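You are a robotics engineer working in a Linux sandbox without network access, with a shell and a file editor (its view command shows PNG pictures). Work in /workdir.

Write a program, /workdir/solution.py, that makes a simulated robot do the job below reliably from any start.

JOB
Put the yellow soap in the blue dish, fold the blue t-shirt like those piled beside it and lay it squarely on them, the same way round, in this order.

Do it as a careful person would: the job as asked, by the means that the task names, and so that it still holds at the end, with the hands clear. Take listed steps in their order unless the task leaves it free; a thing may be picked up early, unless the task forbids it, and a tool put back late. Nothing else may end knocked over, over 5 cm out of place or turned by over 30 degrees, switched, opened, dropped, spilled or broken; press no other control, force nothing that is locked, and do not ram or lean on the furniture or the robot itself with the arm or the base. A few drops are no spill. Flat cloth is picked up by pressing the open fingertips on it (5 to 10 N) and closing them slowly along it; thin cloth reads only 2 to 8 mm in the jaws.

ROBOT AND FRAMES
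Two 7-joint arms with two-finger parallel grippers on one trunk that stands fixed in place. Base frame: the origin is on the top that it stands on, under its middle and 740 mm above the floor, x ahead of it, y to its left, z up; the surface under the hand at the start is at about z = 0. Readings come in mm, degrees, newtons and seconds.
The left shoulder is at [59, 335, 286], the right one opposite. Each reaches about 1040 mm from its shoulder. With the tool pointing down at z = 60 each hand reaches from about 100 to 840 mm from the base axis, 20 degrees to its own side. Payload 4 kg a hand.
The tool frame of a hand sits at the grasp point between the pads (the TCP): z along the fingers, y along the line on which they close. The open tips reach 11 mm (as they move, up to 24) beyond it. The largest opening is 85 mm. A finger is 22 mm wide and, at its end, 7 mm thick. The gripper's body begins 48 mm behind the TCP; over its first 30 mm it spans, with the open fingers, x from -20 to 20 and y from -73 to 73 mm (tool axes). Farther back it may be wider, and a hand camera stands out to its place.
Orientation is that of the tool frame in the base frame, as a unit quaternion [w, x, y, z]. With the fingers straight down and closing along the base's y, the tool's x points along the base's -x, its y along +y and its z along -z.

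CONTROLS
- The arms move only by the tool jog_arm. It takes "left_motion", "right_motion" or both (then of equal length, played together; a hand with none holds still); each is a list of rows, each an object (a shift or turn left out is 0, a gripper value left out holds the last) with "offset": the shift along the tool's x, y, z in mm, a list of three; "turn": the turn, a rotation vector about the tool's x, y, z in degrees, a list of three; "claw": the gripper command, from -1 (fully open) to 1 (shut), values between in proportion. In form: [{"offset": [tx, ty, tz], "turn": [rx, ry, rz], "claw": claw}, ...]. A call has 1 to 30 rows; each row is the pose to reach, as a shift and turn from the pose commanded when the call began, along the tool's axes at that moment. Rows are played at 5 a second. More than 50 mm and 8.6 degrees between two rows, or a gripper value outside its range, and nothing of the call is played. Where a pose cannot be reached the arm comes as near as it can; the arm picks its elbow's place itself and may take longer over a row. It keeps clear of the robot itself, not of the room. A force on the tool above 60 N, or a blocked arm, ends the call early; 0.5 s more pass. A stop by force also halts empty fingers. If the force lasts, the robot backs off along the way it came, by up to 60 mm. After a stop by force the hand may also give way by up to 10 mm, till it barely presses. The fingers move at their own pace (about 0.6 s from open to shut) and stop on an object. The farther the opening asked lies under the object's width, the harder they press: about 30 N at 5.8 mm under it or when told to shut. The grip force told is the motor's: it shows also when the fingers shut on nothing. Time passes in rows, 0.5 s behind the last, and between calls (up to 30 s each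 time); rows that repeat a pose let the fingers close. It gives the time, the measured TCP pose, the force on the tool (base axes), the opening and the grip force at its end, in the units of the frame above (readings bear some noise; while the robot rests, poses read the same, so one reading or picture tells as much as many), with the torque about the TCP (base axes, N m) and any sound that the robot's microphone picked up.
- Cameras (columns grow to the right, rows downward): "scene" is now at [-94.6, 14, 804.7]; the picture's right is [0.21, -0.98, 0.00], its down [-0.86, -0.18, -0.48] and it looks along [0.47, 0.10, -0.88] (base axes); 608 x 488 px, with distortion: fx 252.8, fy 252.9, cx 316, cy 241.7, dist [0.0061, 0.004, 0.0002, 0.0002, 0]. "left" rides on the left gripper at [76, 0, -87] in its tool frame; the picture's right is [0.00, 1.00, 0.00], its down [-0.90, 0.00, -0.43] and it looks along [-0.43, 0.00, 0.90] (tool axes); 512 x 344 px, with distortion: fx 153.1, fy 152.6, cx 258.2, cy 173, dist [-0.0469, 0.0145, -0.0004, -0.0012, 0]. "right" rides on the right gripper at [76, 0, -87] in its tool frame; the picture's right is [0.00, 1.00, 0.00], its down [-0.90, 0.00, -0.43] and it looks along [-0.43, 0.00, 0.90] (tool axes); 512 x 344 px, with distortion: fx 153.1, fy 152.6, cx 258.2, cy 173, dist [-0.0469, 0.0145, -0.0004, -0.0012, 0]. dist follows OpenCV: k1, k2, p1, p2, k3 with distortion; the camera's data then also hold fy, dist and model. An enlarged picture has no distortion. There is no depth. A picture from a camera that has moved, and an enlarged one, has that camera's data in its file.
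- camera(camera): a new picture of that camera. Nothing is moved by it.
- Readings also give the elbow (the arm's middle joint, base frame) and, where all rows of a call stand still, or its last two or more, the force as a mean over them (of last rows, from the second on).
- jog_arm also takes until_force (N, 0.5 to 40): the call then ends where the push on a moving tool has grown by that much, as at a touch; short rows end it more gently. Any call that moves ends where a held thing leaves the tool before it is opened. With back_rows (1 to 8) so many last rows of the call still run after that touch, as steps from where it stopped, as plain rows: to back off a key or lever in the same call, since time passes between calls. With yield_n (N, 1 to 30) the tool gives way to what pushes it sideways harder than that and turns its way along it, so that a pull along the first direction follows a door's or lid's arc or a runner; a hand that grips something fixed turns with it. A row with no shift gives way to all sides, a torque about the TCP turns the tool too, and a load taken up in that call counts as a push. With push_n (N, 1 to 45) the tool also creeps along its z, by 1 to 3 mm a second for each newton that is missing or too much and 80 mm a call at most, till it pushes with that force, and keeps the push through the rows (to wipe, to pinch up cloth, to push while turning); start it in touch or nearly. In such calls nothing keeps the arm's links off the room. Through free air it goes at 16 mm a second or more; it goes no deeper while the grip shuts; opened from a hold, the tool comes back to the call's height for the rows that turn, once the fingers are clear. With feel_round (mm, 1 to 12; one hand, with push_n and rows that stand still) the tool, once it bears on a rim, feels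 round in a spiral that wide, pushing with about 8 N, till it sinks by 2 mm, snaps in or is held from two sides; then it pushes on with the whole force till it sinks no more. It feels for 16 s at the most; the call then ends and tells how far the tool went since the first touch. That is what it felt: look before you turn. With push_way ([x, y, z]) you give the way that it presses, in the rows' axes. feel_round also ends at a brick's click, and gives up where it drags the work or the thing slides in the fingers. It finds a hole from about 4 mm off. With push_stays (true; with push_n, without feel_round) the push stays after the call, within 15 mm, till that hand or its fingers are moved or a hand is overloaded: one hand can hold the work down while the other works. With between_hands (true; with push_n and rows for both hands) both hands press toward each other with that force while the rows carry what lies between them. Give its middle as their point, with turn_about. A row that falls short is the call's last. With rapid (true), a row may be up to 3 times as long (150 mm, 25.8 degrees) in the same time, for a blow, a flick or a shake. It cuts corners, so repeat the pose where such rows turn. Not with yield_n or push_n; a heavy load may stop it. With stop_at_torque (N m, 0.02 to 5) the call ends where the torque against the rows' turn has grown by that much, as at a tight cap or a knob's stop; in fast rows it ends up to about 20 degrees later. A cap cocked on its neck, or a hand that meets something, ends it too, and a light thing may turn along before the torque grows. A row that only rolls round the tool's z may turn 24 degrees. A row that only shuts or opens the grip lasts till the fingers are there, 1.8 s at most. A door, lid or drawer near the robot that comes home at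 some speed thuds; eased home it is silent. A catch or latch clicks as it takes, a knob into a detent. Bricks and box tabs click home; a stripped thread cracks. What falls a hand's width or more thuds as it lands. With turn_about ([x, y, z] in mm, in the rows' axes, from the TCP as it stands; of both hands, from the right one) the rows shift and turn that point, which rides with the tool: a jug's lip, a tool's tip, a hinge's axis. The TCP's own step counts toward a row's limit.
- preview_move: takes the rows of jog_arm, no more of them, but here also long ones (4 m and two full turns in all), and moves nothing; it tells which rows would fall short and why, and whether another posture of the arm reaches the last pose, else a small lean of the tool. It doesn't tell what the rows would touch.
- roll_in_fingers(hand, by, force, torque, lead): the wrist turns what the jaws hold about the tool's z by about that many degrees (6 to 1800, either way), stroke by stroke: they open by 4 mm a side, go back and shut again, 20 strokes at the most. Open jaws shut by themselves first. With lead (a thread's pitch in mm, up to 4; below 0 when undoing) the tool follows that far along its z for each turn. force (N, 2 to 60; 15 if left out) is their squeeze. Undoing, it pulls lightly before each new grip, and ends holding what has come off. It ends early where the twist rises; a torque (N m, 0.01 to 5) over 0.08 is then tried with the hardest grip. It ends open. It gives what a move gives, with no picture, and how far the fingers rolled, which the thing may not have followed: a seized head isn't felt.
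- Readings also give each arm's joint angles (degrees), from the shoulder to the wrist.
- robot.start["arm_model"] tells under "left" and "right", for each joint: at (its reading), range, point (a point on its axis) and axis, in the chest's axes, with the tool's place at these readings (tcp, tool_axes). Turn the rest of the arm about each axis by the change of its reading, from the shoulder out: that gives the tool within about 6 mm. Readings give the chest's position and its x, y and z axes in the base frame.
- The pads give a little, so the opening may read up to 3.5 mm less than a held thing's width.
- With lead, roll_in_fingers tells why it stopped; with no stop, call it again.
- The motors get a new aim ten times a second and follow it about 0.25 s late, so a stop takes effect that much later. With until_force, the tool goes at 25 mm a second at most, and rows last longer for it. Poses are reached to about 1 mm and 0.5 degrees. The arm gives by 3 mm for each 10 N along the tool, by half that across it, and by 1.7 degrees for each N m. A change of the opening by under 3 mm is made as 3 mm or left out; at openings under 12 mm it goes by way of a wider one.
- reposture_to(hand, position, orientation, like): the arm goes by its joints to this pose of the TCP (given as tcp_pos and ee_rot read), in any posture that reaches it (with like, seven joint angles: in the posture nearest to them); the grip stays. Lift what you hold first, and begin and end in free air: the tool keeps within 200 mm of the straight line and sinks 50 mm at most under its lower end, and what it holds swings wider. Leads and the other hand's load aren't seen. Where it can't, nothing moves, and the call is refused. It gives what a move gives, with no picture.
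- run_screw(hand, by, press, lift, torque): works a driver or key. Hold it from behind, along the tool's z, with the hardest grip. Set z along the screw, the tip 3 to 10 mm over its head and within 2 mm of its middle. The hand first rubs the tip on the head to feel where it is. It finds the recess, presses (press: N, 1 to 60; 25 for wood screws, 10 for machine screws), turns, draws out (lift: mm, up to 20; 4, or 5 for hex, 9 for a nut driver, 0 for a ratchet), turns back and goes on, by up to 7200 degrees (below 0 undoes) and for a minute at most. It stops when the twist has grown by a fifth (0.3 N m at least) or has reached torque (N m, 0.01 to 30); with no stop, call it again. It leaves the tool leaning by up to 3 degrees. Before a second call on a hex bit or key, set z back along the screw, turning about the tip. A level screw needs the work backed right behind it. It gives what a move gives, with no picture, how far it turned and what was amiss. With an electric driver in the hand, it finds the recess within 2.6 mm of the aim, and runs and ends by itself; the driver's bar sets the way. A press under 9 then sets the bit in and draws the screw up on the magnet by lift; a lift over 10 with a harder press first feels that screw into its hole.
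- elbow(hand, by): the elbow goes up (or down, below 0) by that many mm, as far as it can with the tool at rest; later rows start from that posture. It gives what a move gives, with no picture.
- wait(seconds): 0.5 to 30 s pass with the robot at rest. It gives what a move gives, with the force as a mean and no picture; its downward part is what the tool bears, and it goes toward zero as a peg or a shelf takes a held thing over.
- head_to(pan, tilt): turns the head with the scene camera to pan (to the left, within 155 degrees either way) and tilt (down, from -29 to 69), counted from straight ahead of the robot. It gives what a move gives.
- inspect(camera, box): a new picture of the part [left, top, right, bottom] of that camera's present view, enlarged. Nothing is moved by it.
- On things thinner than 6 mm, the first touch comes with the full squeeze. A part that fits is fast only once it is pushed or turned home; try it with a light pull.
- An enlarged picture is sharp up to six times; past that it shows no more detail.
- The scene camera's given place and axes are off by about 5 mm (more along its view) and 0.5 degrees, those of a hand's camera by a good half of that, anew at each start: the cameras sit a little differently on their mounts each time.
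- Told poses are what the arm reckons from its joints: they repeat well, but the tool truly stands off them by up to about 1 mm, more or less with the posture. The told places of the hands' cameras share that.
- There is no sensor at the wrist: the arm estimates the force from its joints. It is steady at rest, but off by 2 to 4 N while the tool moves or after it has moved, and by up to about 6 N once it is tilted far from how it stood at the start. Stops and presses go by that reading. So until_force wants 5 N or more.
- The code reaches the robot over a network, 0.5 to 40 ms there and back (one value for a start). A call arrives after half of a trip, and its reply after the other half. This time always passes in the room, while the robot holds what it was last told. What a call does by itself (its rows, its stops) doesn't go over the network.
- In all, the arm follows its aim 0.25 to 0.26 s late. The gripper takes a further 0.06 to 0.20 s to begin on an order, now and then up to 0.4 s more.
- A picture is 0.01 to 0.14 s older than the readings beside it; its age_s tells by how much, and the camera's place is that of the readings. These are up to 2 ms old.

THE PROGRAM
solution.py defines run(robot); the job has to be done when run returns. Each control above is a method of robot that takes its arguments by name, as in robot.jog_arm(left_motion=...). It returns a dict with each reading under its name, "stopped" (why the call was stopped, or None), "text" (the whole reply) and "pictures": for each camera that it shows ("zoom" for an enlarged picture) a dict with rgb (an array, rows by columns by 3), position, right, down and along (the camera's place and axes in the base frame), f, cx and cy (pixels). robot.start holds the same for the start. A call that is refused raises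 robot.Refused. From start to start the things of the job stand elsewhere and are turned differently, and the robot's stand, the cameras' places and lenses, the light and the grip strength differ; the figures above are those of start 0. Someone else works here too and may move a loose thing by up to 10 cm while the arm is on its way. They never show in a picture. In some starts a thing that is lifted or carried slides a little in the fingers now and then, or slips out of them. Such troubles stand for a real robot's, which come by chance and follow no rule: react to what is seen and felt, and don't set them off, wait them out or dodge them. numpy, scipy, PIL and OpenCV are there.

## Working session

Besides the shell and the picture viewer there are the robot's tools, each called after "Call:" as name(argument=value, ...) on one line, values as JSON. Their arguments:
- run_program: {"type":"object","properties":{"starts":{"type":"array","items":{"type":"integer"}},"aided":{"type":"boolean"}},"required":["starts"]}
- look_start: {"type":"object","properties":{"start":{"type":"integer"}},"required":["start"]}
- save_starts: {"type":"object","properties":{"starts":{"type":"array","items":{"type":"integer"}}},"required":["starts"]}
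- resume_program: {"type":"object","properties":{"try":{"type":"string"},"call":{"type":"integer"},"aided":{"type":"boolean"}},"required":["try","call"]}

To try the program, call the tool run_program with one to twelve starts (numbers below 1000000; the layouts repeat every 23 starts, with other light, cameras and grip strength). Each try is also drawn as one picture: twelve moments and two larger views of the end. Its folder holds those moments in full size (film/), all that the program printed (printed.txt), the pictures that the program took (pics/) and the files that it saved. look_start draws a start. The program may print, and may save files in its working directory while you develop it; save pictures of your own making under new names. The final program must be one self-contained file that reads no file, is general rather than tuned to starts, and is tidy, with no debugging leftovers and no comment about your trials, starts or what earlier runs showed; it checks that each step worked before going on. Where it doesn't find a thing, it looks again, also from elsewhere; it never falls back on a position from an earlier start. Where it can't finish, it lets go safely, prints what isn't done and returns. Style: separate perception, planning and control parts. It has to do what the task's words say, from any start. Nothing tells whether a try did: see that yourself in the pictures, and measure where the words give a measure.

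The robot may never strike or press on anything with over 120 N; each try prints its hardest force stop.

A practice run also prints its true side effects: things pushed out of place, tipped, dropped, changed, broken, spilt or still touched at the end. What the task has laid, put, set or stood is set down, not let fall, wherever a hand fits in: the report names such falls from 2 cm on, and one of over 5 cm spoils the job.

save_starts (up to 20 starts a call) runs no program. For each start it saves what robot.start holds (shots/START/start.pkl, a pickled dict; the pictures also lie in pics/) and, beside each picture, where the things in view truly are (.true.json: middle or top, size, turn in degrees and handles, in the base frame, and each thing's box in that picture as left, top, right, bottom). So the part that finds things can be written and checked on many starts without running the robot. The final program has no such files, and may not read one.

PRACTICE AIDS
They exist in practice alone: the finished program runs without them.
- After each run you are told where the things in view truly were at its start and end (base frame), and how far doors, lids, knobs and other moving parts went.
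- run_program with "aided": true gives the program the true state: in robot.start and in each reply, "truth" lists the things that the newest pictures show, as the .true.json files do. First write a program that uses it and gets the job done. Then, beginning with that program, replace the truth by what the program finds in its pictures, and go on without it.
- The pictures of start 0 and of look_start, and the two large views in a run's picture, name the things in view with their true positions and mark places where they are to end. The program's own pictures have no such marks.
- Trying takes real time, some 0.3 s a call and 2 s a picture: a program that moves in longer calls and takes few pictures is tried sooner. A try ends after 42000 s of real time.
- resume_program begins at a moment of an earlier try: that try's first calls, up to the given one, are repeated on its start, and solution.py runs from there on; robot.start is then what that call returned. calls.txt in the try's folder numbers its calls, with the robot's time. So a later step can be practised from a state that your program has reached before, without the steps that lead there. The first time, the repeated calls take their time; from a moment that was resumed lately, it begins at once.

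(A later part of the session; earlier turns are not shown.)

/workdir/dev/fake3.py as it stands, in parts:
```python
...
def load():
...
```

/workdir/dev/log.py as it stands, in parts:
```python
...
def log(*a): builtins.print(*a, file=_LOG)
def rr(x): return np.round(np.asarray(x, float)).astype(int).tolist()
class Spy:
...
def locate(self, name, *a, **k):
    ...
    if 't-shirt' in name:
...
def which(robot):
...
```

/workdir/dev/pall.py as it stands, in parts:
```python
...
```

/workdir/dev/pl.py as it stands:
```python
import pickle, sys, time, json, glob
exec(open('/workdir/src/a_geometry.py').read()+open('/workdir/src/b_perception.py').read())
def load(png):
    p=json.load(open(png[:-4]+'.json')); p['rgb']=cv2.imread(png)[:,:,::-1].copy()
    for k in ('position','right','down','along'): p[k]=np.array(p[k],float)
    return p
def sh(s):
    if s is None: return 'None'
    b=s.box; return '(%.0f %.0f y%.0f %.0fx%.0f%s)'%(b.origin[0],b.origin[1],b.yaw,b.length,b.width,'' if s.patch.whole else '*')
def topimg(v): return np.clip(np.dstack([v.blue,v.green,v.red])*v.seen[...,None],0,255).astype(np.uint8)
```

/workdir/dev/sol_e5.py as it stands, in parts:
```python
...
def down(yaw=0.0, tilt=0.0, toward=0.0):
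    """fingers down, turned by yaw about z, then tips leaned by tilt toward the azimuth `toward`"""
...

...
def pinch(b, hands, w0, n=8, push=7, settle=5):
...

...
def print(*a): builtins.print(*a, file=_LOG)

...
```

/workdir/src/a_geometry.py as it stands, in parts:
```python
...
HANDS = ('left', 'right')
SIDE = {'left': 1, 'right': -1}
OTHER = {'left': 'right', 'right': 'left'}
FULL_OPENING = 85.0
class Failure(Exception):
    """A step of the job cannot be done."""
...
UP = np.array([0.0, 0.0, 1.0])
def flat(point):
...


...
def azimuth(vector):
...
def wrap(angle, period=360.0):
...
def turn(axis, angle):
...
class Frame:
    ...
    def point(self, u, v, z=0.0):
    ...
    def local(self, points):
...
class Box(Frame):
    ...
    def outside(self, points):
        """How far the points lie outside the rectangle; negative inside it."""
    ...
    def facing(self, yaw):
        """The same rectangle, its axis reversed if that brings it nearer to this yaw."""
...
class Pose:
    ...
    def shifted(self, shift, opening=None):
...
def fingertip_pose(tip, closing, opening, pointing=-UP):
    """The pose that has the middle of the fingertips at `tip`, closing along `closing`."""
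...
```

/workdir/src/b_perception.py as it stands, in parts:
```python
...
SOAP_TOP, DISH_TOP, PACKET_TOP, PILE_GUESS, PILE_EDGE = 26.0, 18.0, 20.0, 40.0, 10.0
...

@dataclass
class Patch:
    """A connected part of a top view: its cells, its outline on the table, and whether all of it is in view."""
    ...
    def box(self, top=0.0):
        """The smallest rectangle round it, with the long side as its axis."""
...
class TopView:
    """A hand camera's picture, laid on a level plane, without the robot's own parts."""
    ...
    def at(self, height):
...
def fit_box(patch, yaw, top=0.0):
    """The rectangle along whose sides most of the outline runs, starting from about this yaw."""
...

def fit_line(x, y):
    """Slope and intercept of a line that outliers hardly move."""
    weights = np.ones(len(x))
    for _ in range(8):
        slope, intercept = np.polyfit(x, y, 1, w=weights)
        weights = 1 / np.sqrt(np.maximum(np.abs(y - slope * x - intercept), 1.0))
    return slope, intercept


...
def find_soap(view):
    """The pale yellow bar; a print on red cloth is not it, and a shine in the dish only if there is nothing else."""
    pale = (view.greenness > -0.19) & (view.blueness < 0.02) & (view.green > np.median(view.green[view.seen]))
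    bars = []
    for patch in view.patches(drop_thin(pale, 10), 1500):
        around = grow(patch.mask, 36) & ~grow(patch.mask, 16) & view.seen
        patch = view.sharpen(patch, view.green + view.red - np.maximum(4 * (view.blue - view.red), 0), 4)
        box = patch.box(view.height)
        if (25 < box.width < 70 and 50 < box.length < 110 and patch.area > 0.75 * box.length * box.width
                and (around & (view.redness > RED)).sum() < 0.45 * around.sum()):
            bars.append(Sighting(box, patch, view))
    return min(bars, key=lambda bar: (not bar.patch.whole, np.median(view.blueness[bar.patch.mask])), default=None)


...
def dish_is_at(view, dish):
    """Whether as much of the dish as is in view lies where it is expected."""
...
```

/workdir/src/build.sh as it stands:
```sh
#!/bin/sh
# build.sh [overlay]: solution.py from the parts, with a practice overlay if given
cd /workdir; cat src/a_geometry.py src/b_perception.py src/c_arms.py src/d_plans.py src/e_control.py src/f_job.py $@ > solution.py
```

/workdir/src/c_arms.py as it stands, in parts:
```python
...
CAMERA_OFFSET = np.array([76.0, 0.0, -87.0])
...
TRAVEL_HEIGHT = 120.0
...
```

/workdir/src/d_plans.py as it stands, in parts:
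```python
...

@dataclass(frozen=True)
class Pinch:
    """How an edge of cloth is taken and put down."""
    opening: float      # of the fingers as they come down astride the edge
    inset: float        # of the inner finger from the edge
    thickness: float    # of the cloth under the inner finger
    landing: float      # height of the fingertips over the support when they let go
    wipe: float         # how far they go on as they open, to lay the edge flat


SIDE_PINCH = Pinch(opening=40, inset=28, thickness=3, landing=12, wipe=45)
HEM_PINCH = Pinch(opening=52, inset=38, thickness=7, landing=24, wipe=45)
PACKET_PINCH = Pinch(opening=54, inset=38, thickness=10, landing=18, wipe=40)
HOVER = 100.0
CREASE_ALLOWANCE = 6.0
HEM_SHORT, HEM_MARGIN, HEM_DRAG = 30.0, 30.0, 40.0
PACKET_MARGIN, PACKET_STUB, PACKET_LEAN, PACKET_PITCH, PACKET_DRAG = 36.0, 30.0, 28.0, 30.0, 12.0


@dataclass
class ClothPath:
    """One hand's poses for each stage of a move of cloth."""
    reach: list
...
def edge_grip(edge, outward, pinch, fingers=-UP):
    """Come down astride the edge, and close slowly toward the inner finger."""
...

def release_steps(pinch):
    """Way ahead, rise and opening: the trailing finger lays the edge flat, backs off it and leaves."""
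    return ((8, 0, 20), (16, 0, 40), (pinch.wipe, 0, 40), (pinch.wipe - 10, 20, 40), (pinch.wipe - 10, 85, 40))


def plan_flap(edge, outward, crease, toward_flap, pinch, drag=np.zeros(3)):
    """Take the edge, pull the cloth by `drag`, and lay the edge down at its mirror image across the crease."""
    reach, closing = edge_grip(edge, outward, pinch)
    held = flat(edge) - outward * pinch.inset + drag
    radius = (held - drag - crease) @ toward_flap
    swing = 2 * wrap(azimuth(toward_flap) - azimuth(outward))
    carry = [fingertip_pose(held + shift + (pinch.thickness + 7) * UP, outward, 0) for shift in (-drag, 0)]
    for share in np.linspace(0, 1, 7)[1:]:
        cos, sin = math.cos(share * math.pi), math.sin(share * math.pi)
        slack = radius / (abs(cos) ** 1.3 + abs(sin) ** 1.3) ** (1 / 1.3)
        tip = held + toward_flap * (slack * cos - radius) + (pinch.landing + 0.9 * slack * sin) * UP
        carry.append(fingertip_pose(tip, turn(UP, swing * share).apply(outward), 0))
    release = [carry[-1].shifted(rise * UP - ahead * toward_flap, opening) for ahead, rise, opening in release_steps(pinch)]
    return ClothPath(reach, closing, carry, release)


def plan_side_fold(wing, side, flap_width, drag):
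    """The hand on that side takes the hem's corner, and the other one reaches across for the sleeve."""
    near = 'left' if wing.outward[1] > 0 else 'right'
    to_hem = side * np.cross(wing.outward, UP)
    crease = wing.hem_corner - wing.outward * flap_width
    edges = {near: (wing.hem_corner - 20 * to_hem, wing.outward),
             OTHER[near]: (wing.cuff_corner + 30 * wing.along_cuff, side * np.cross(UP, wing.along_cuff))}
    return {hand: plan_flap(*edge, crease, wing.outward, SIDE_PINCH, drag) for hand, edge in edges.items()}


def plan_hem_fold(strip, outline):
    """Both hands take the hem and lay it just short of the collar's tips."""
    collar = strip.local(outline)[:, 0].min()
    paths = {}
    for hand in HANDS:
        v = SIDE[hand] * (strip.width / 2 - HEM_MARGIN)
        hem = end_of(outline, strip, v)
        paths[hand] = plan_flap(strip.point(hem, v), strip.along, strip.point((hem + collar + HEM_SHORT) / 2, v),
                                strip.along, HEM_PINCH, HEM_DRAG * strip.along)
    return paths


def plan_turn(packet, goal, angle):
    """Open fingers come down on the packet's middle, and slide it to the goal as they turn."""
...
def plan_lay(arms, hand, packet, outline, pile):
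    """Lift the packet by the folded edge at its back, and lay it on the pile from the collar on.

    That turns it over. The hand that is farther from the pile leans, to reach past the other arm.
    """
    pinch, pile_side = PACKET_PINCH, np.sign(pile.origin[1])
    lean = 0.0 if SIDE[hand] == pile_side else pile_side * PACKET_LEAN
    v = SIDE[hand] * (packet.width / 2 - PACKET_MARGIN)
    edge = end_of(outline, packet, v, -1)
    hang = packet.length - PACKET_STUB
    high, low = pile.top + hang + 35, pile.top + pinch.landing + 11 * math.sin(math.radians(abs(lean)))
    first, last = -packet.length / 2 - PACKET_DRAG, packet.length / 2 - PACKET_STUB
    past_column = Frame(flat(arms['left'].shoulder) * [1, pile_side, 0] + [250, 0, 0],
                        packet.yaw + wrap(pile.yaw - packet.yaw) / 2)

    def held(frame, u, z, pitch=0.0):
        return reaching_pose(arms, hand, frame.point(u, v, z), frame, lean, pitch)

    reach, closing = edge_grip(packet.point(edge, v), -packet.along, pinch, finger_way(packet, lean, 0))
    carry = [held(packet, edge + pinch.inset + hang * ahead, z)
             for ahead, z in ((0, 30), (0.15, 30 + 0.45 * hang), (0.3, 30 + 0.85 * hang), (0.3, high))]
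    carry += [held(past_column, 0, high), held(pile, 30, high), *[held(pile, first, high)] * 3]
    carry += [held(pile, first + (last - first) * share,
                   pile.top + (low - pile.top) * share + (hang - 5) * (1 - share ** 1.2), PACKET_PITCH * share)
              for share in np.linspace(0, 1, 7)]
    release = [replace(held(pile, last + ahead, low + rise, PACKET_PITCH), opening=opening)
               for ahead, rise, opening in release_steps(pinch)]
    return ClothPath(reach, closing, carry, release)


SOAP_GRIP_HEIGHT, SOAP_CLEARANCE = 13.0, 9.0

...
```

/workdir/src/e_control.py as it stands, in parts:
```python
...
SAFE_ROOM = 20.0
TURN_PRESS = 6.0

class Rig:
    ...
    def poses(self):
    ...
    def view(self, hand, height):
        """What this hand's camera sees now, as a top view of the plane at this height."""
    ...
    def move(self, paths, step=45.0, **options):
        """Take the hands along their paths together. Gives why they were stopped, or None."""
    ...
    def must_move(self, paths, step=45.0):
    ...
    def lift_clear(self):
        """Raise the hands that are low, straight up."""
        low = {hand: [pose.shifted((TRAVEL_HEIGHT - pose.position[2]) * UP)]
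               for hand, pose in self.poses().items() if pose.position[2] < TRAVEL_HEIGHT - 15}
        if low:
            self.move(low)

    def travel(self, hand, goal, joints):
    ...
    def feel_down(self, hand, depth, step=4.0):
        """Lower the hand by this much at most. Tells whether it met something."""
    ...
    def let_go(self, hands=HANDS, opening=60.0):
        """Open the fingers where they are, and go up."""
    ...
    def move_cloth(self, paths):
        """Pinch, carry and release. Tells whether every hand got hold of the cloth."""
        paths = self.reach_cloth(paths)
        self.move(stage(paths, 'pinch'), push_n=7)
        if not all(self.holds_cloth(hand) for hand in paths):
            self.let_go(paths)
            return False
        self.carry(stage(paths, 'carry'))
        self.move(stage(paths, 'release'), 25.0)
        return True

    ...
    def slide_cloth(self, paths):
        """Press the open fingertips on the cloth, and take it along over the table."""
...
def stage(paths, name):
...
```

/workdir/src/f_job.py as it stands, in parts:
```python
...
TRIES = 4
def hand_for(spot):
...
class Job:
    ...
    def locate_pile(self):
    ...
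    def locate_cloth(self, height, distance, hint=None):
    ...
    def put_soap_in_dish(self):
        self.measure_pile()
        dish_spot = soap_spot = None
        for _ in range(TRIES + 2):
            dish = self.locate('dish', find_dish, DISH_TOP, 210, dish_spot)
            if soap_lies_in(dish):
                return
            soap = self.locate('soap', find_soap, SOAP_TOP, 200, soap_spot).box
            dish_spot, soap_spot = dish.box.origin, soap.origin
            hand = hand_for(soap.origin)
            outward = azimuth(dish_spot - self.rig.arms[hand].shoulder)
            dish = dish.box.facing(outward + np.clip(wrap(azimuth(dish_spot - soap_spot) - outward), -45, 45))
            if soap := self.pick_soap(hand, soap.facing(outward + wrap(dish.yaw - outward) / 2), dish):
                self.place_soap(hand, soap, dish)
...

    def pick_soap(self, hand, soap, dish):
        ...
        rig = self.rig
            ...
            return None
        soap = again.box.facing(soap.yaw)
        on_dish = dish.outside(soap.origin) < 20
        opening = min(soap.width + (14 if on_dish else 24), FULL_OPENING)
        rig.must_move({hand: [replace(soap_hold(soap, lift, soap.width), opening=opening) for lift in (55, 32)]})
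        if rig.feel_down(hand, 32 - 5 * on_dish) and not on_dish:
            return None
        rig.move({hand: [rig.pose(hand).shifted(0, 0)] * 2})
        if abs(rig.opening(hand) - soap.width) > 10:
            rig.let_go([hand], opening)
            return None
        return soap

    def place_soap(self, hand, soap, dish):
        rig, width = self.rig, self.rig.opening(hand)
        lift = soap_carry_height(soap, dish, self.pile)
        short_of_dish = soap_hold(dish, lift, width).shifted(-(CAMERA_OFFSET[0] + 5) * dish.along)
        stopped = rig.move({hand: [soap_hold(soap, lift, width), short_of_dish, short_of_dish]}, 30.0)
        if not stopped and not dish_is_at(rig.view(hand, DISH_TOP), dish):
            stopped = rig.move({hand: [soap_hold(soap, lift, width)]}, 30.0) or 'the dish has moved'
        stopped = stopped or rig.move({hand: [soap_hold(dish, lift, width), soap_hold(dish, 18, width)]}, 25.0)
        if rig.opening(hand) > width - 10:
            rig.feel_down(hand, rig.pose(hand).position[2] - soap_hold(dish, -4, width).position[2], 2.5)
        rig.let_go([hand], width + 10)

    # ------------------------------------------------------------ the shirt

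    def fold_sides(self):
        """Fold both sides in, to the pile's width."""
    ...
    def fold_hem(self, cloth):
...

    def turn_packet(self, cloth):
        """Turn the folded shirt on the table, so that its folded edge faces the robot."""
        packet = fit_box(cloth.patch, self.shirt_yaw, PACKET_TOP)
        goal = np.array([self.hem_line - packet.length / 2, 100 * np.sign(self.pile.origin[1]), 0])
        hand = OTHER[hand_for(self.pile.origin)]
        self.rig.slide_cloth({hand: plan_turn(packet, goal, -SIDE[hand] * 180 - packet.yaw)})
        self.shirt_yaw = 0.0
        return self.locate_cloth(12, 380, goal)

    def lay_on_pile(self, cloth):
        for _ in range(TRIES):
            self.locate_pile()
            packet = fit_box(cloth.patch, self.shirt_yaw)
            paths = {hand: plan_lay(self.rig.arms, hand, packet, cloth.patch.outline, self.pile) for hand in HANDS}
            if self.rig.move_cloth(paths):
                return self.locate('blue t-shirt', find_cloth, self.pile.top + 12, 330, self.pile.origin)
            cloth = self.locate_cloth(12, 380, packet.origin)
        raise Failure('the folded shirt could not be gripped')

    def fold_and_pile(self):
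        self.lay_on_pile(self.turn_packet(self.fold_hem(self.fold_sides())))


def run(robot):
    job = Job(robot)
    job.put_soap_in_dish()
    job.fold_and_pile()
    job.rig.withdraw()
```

View /workdir/dev/m.png

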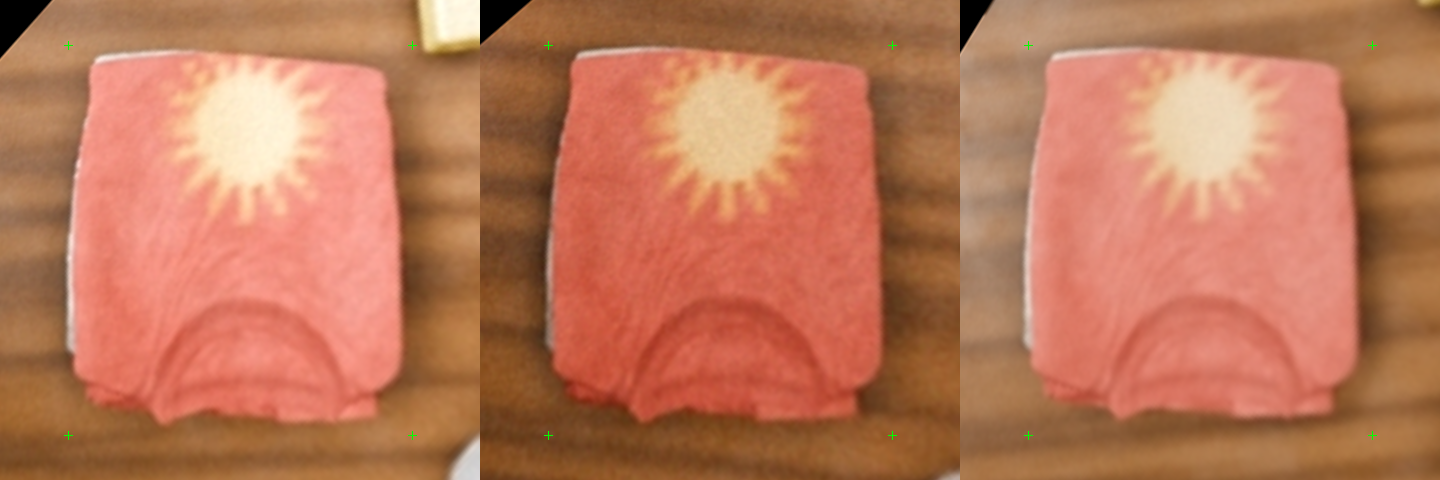

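```bash
cd /workdir; python3 - <<'E'
def sub(path, *pairs):
    s=open(path).read()
    for a,b in pairs:
        assert s.count(a)==1,(path,a,s.count(a)); s=s.replace(a,b)
    open(path,'w').write(s)
def between(path,a,b,new):
    s=open(path).read(); i=s.index(a); j=s.index(b,i) if b else len(s); open(path,'w').write(s[:i]+new+s[j:])
open('dev/ed.py','w').write('''def sub(path, *pairs):
    s=open(path).read()
    for a,b in pairs:
        assert s.count(a)==1,(path,a,s.count(a)); s=s.replace(a,b)
    open(path,'w').write(s)
def between(path,a,b,new):
    s=open(path).read(); i=s.index(a); j=s.index(b,i) if b else len(s); open(path,'w').write(s[:i]+new+s[j:])
''')
sub('src/b_perception.py',
 ("25 < box.width < 70 and 50 < box.length < 110 and patch.area > 0.75 * box.length * box.width","25 < box.width < 72 and 45 < box.length < 115 and patch.area > 0.64 * box.length * box.width"),
 ('''def fit_line(x, y):''','''def fit_packet(patch, yaw):
    """The rectangle of a folded shirt, its axis the one of its four that is nearest to this yaw."""
    return fit_box(patch, yaw + wrap(patch.box().yaw - yaw, 90), PACKET_TOP)


def fit_line(x, y):'''))
between('src/d_plans.py','@dataclass(frozen=True)\nclass Pinch','@dataclass\nclass ClothPath','''@dataclass(frozen=True)
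class Pinch:
    """How an edge of cloth is taken and put down."""
    opening: float      # of the fingers as they come down astride the edge
    inset: float        # of the inner finger from the edge
    thickness: float    # of the cloth under the inner finger
    landing: float      # height of the fingertips over the support when they let go
    pitch: float        # of the fingers, back toward the cloth, when they let go
    release: tuple      # way ahead, rise and opening: the trailing finger lays the edge flat and leaves


WIPE = ((0, 0, 0), (0, 0, 16), (12, 0, 40), (45, 0, 40), (35, 20, 40), (35, 85, 40))
SIDE_PINCH = Pinch(opening=40, inset=28, thickness=3, landing=12, pitch=0, release=WIPE)
HEM_PINCH = Pinch(opening=52, inset=38, thickness=7, landing=24, pitch=0, release=WIPE)
PACKET_PINCH = Pinch(opening=54, inset=38, thickness=10, landing=18, pitch=30, release=WIPE)
HOVER = 100.0
CREASE_ALLOWANCE, HEM_TAPER = 3.0, 4.0
HEM_SHORT, HEM_MARGIN, HEM_DRAG = 0.0, 30.0, 60.0
PACKET_MARGIN, PACKET_STUB, PACKET_LEAN, PACKET_DRAG = 36.0, 22.0, 28.0, 16.0


''')
between('src/d_plans.py','def release_steps','def plan_hem_fold','''def plan_flap(edge, outward, crease, toward_flap, pinch, drag=np.zeros(3)):
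    """Take the edge, pull the cloth by `drag`, and lay the edge down at its mirror image across the crease."""
    reach, closing = edge_grip(edge, outward, pinch)
    held = flat(edge) - outward * pinch.inset + drag
    radius = (held - drag - crease) @ toward_flap
    swing = 2 * wrap(azimuth(toward_flap) - azimuth(outward))
    carry = [fingertip_pose(held + shift + (pinch.thickness + 7) * UP, outward, 0) for shift in (-drag, 0)]
    for share in np.linspace(0, 1, 7)[1:]:
        cos, sin = math.cos(share * math.pi), math.sin(share * math.pi)
        slack = radius / (abs(cos) ** 1.3 + abs(sin) ** 1.3) ** (1 / 1.3)
        tip = held + toward_flap * (slack * cos - radius) + (pinch.landing + 0.9 * slack * sin) * UP
        back = turn(UP, swing * share).apply(outward)
        pitch = turn(np.cross(back, UP), pinch.pitch * share)
        carry.append(fingertip_pose(tip, pitch.apply(back), 0, pitch.apply(-UP)))
    release = [carry[-1].shifted(rise * UP - ahead * toward_flap, opening) for ahead, rise, opening in pinch.release]
    return ClothPath(reach, closing, carry, release)


def plan_side_fold(wing, side, flap_width, drag):
    """The hand on that side takes the hem's corner, and the other one reaches across for the sleeve.

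    The hem is folded in a little farther, so that it will lie hidden under the shoulders.
    """
    near = 'left' if wing.outward[1] > 0 else 'right'
    to_hem = side * np.cross(wing.outward, UP)
    crease = wing.hem_corner - wing.outward * flap_width
    grips = {near: (wing.hem_corner - 20 * to_hem, wing.outward, crease - HEM_TAPER * wing.outward),
             OTHER[near]: (wing.cuff_corner + 30 * wing.along_cuff, side * np.cross(UP, wing.along_cuff), crease)}
    return {hand: plan_flap(*grip, wing.outward, SIDE_PINCH, drag) for hand, grip in grips.items()}


''')
sub('src/d_plans.py',
 ("lay it just short of the collar's tips","lay it on the collar"),
 ("    hang = packet.length - PACKET_STUB\n","    hang = packet.length / 2 - edge - PACKET_STUB\n"),
 ("    first, last = -packet.length / 2 - PACKET_DRAG, packet.length / 2 - PACKET_STUB\n","    first, last = -packet.length / 2 - PACKET_DRAG, -edge - PACKET_STUB\n"),
 ("(1 - share ** 1.2), PACKET_PITCH * share)","(1 - share ** 1.2), pinch.pitch * share)"),
 ("low + rise, PACKET_PITCH)","low + rise, pinch.pitch)"),("in release_steps(pinch)]","in pinch.release]"))
between('src/d_plans.py','SOAP_GRIP_HEIGHT, SOAP_CLEARANCE',None,'''SOAP_GRIP_HEIGHT, SOAP_LIFT = 6.0, 46.0


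def soap_hold(box, height, width):
    """The hold on a bar of this width that lies as the box does, with the fingertips at this height."""
    return replace(fingertip_pose(box.point(0, 0, height), -box.across, width), opening=0)


def soap_lift(soap, dish, pile):
    """How far to lift the bar: little, but enough for the things on the way."""
    passes_pile = pile.outside(np.linspace(soap.origin, dish.origin, 20)).min() < soap.length / 2 + 15
    return max(SOAP_LIFT, passes_pile * (pile.top + 12))
''')
sub('src/e_control.py',("TURN_PRESS = 6.0","TURN_PRESS = 11.0"),
('''        low = {hand: [pose.shifted((TRAVEL_HEIGHT - pose.position[2]) * UP)]
               for hand, pose in self.poses().items() if pose.position[2] < TRAVEL_HEIGHT - 15}
        if low:
            self.move(low)
''','''        for _ in range(3):
            low = {hand: [pose.shifted((TRAVEL_HEIGHT - pose.position[2]) * UP)]
                   for hand, pose in self.poses().items() if pose.position[2] < TRAVEL_HEIGHT - 15}
            if low:
                self.move(low)
'''),
("        self.move(stage(paths, 'release'), 25.0)\n","        self.move(stage(paths, 'release'), 25.0)\n"))
sub('src/f_job.py',
("            soap = self.locate('soap', find_soap, SOAP_TOP, 200, soap_spot).box\n",
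 "            if nearby := find_soap(dish.view.at(SOAP_TOP)):\n                soap_spot = nearby.box.origin\n            soap = self.locate('soap', find_soap, SOAP_TOP, 200, soap_spot).box\n"))
between('src/f_job.py',"        soap = again.box.facing(soap.yaw)","    # ------------------------------------------------------------ the shirt",'''        soap = again.box.facing(soap.yaw)
        opening = min(soap.width + (12 if dish.outside(soap.origin) < 10 else 24), FULL_OPENING)
        rig.must_move({hand: [replace(soap_hold(soap, height, soap.width), opening=opening) for height in (70, 48)]})
        rig.feel_down(hand, 48 - SOAP_GRIP_HEIGHT)
        rig.move({hand: [rig.pose(hand).shifted(0, 0)] * 2})
        if not 0.5 * soap.width < rig.opening(hand) < soap.width + 8:
            rig.let_go([hand], opening)
            return None
        return soap

    def place_soap(self, hand, soap, dish):
        """Carry the bar low, see that the dish is still there, and feel the bar down into it, or else back."""
        rig, width = self.rig, self.rig.opening(hand)
        gripped = rig.pose(hand).position[2] - soap_hold(soap, 0, width).position[2]
        high = gripped + soap_lift(soap, dish, self.pile)
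        short_of_dish = soap_hold(dish, high, width).shifted(-(CAMERA_OFFSET[0] + 5) * dish.along)
        if not rig.move({hand: [soap_hold(soap, high, width), short_of_dish, short_of_dish]}, 30.0):
            goal = dish if dish_is_at(rig.view(hand, DISH_TOP), dish) else soap
            rig.move({hand: [soap_hold(goal, high, width), soap_hold(goal, gripped + 32, width)]}, 25.0)
        if rig.opening(hand) > width - 10:
            rig.feel_down(hand, rig.pose(hand).position[2] - soap_hold(dish, 2, width).position[2], 3.0)
        rig.let_go([hand], width + 9)

''')
between('src/f_job.py',"    def turn_packet","    def fold_and_pile",'''    def turn_packet(self, cloth):
        """Turn the folded shirt on the table, so that its folded edge faces the robot."""
        hand = OTHER[hand_for(self.pile.origin)]
        packet = fit_packet(cloth.patch, self.shirt_yaw)
        goal = np.array([self.hem_line - packet.length / 2 - 10, 100 * np.sign(self.pile.origin[1]), 0])
        angle = -SIDE[hand] * 180 - packet.yaw
        for _ in range(TRIES):
            self.rig.slide_cloth({hand: plan_turn(packet, goal, angle)})
            cloth = self.locate_cloth(12, 380, goal)
            packet = fit_packet(cloth.patch, -0.1 * angle)
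            angle, self.shirt_yaw = -packet.yaw, packet.yaw
            if abs(angle) < 15 and np.linalg.norm(packet.origin - goal) < 40:
                return cloth
        raise Failure('the folded shirt could not be turned')

    def lay_on_pile(self, cloth):
        for _ in range(TRIES):
            self.locate_pile()
            packet = fit_packet(cloth.patch, self.shirt_yaw)
            paths = {hand: plan_lay(self.rig.arms, hand, packet, cloth.patch.outline, self.pile) for hand in HANDS}
            if self.rig.move_cloth(paths):
                return self.locate_on_pile()
            cloth = self.locate_cloth(12, 380, packet.origin)
        raise Failure('the folded shirt could not be gripped')

    def locate_on_pile(self):
        return self.locate('blue t-shirt', find_cloth, self.pile.top + 8, 332, self.pile.origin)

''')
E
cat > dev/o_v2.py <<'E'
V = {}
OPEN = ((0, 0, 0), (0, 0, 16))
RA = ((0, 0, 0), (0, 0, 24), (23, 33, 24), (30, 85, 24))
RC = OPEN + ((12, 2, 40), (34, 8, 40), (26, 25, 40), (26, 85, 40))
RD = OPEN + ((12, 4, 36), (36, 14, 36), (40, 85, 36))
def variant(name):
    pitch, rel, up = {'A': (35, RA, 2), 'B': (0, WIPE, 0), 'C': (0, RC, 0), 'D': (30, RD, 2)}[name]
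    g = globals()
    g['SIDE_PINCH'] = replace(SIDE_PINCH, pitch=pitch, release=rel, landing=12 + up)
    g['HEM_PINCH'] = replace(HEM_PINCH, pitch=-0 if pitch == 0 else 12, release=rel if name != 'A' else RD)
    g['PACKET_PINCH'] = replace(PACKET_PINCH, pitch=max(pitch, 30) + 10 * (name == 'A'), release=rel)
def fold_and_pile(self):
    cloth = self.lay_on_pile(self.turn_packet(self.fold_hem(self.fold_sides())))
    packet = replace(fit_packet(cloth.patch, self.pile.yaw), top=self.pile.top + PACKET_TOP)
    log('ONPILE', rr(self.pile.local(packet.origin)), rr([packet.yaw - self.pile.yaw, packet.length, packet.width]))
    if V['slide']:
        globals()['TURN_PRESS'] = V['slide']
        self.rig.slide_cloth({'left': plan_turn(packet, self.pile.origin, self.pile.yaw - packet.yaw)})
        packet = fit_packet(self.locate_on_pile().patch, self.pile.yaw)
        log('ONPILE', rr(self.pile.local(packet.origin)), rr([packet.yaw - self.pile.yaw, packet.length, packet.width]))
Job.fold_and_pile = fold_and_pile
_run = run
def run(robot):
    k = which(robot); name = 'CABBADDDBCCA'[k]; variant(name); V['slide'] = (0, 5, 9)[k % 3]; globals()['TURN_PRESS'] = (10, 14)[k % 2]; log(k, name, V, TURN_PRESS)
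    try: _run(Spy(robot))
    except Exception: log(traceback.format_exc())
E
src/build.sh dev/log.py dev/o_v2.py; cd /tmp/f; for n in 0 1 2 3 4 5 6 7 8 9 10 11; do python3 /workdir/dev/fake3.py $n | cut -c1-220; grep -A20 Traceback log.txt | tail -4; done; cd /workdir/dev;  python3 pall.py ../runs/012_start6 | cut -c1-100; python3 - <<'E'
exec(open('pl.py').read())
for f in sorted(glob.glob('../runs/012_start6/pics/*_left.png'))[13:]: print(f[-12:], sh(find_soap(TopView(load(f),[],SOAP_TOP))))
E
```

```text
0 time 270 [100, 132, 167, 193, 248] calls 89 repostures 24 cpu 4 ['call 28 gap 192 limit -1', 'call 30 gap 192 limit 1', 'call 40 gap 235 limit 3']
1 time 285 [94, 128, 166, 192, 246, 274] calls 96 repostures 25 cpu 3 ['call 28 gap 192 limit -1', 'call 30 gap 192 limit 1', 'call 31 gap 4 limit 36', 'call 33 gap 4 limit 58', 'call 35 gap 2 limit 0', 'call 36 gap 131 
2 time 273 [92, 121, 157, 183, 236, 262] calls 93 repostures 23 cpu 4 ['call 27 gap 187 limit -1', 'call 29 gap 187 limit 1', 'call 37 gap 230 limit 3', 'call 42 gap 12 limit 47']
3 time 257 [92, 121, 157, 183, 236] calls 86 repostures 21 cpu 4 ['call 27 gap 188 limit -1', 'call 29 gap 188 limit 1', 'call 37 gap 231 limit 3', 'call 42 gap 12 limit 47']
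4 time 273 [89, 117, 156, 182, 236, 262] calls 93 repostures 23 cpu 4 ['call 27 gap 188 limit -1', 'call 29 gap 188 limit 1', 'call 30 gap 4 limit 36', 'call 31 gap 4 limit 55', 'call 33 gap 2 limit 0', 'call 34 gap 130 
5 time 73 [] calls 29 repostures 6 cpu 1 ['call 28 gap 192 limit -1']
    paths = self.reach_cloth(paths)
  File "/workdir/solution.py", line 864, in reach_cloth
    flipped = self.approach({hand: path.outline() for hand, path in paths.items()})
  File "/workdir/solution.py", line 835, in approach
6 time 72 [] calls 29 repostures 6 cpu 1 ['call 28 gap 187 limit -1']
    paths = self.reach_cloth(paths)
  File "/workdir/solution.py", line 864, in reach_cloth
    flipped = self.approach({hand: path.outline() for hand, path in paths.items()})
  File "/workdir/solution.py", line 835, in approach
7 time 107 [95] calls 42 repostures 10 cpu 2 []
  File "/workdir/solution.py", line 879, in move_cloth
    paths = self.reach_cloth(paths)
  File "/workdir/solution.py", line 864, in reach_cloth
    flipped = self.approach({hand: path.outline() for hand, path in paths.items()})
8 time 274 [92, 122, 157, 183, 237, 264] calls 93 repostures 23 cpu 4 ['call 27 gap 188 limit -1', 'call 29 gap 188 limit 1', 'call 37 gap 233 limit 3', 'call 42 gap 12 limit 47']
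9 time 257 [91, 121, 156, 183, 236] calls 86 repostures 21 cpu 4 ['call 27 gap 188 limit -1', 'call 29 gap 188 limit 1', 'call 37 gap 231 limit 3', 'call 42 gap 12 limit 47']
10 time 279 [98, 130, 166, 192, 247, 271] calls 94 repostures 24 cpu 4 ['call 28 gap 192 limit -1', 'call 30 gap 192 limit 1', 'call 40 gap 235 limit 3']
11 time 72 [] calls 29 repostures 6 cpu 1 ['call 28 gap 187 limit -1']
    paths = self.reach_cloth(paths)
  File "/workdir/solution.py", line 864, in reach_cloth
    flipped = self.approach({hand: path.outline() for hand, path in paths.items()})
  File "/workdir/solution.py", line 835, in approach
== ../runs/012_start6 soap [500. 337.] pile [268. 514.] -15
009_left [376 489 499] S (504 339 y6 77x51) D (497 570 y90 124x92) False P (271 516 y-15 235x212)
012_left [294 537 380] S (505 339 y4 77x53) D (472 540 y131 125x58*) False P (271 515 y-16 236x211)
023_left [513 581 227] S None D (496 570 y90 124x92) False P None
025_left [522 340 227] S (502 337 y5 77x47) D (495 567 y90 136x92) False P None
028_left [516 340 175] S (502 337 y5 77x46) D (495 551 y90 104x92*) False P None
038_left [512 582 227] S None D (496 570 y90 124x94) False P None
041_left [520 337 225] S (503 333 y8 77x46) D (495 568 y90 136x92) False P None
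044_left [517 337 175] S (503 333 y8 77x47) D (496 544 y90 92x92*) False P None
051_left [497 567 156] S None D (496 570 y90 120x92*) False P None
057_left [512 581 228] S (497 509 y90 78x52) D (496 593 y90 122x94) False P None
065_left.png (504 522 y90 96x50)
069_left.png (496 519 y90 96x60)
086_left.png (516 511 y85 76x53)
091_left.png (496 519 y90 92x62)
094_left.png None
```

```bash
cd /workdir; python3 - <<'E'
exec(open('dev/ed.py').read())
between('dev/o_v2.py','RA = ','def fold_and_pile','''RC = OPEN + ((12, 2, 40), (34, 8, 40), (26, 25, 40), (26, 85, 40))
RN = OPEN + ((12, 0, 40), (20, 6, 40), (14, 25, 40), (14, 85, 40))
def variant(name):
    pitch, rel = {'B': (0, WIPE), 'C': (0, RC), 'N': (0, RN), 'H': (12, RC)}[name]
    g = globals()
    g['SIDE_PINCH'] = replace(SIDE_PINCH, pitch=pitch, release=rel)
    g['HEM_PINCH'] = replace(HEM_PINCH, release=rel)
    g['PACKET_PINCH'] = replace(PACKET_PINCH, release=rel)
''')
sub('dev/o_v2.py',("'CABBADDDBCCA'","'CNBBNHCHBCCB'"))
E
src/build.sh dev/log.py dev/o_v2.py; cd /tmp/f; for n in 1 5 6 7 11; do python3 /workdir/dev/fake3.py $n | cut -c1-260; grep -A20 Traceback log.txt | tail -4; done
```

```text
1 time 282 [97, 130, 165, 191, 245, 271] calls 96 repostures 26 cpu 4 ['call 28 gap 192 limit -1', 'call 30 gap 192 limit 1', 'call 40 gap 235 limit 3', 'call 45 gap 12 limit 47']
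5 time 283 [98, 128, 166, 192, 247, 273] calls 96 repostures 26 cpu 4 ['call 28 gap 192 limit -1', 'call 30 gap 192 limit 1']
6 time 259 [95, 124, 159, 186, 238] calls 87 repostures 22 cpu 4 ['call 28 gap 187 limit -1', 'call 30 gap 187 limit 1', 'call 38 gap 230 limit 3', 'call 43 gap 12 limit 47']
7 time 277 [95, 131, 168, 195, 247, 270] calls 96 repostures 25 cpu 4 []
11 time 276 [95, 124, 160, 186, 240, 266] calls 94 repostures 24 cpu 4 ['call 28 gap 187 limit -1', 'call 30 gap 187 limit 1', 'call 38 gap 231 limit 3', 'call 43 gap 12 limit 47']
```

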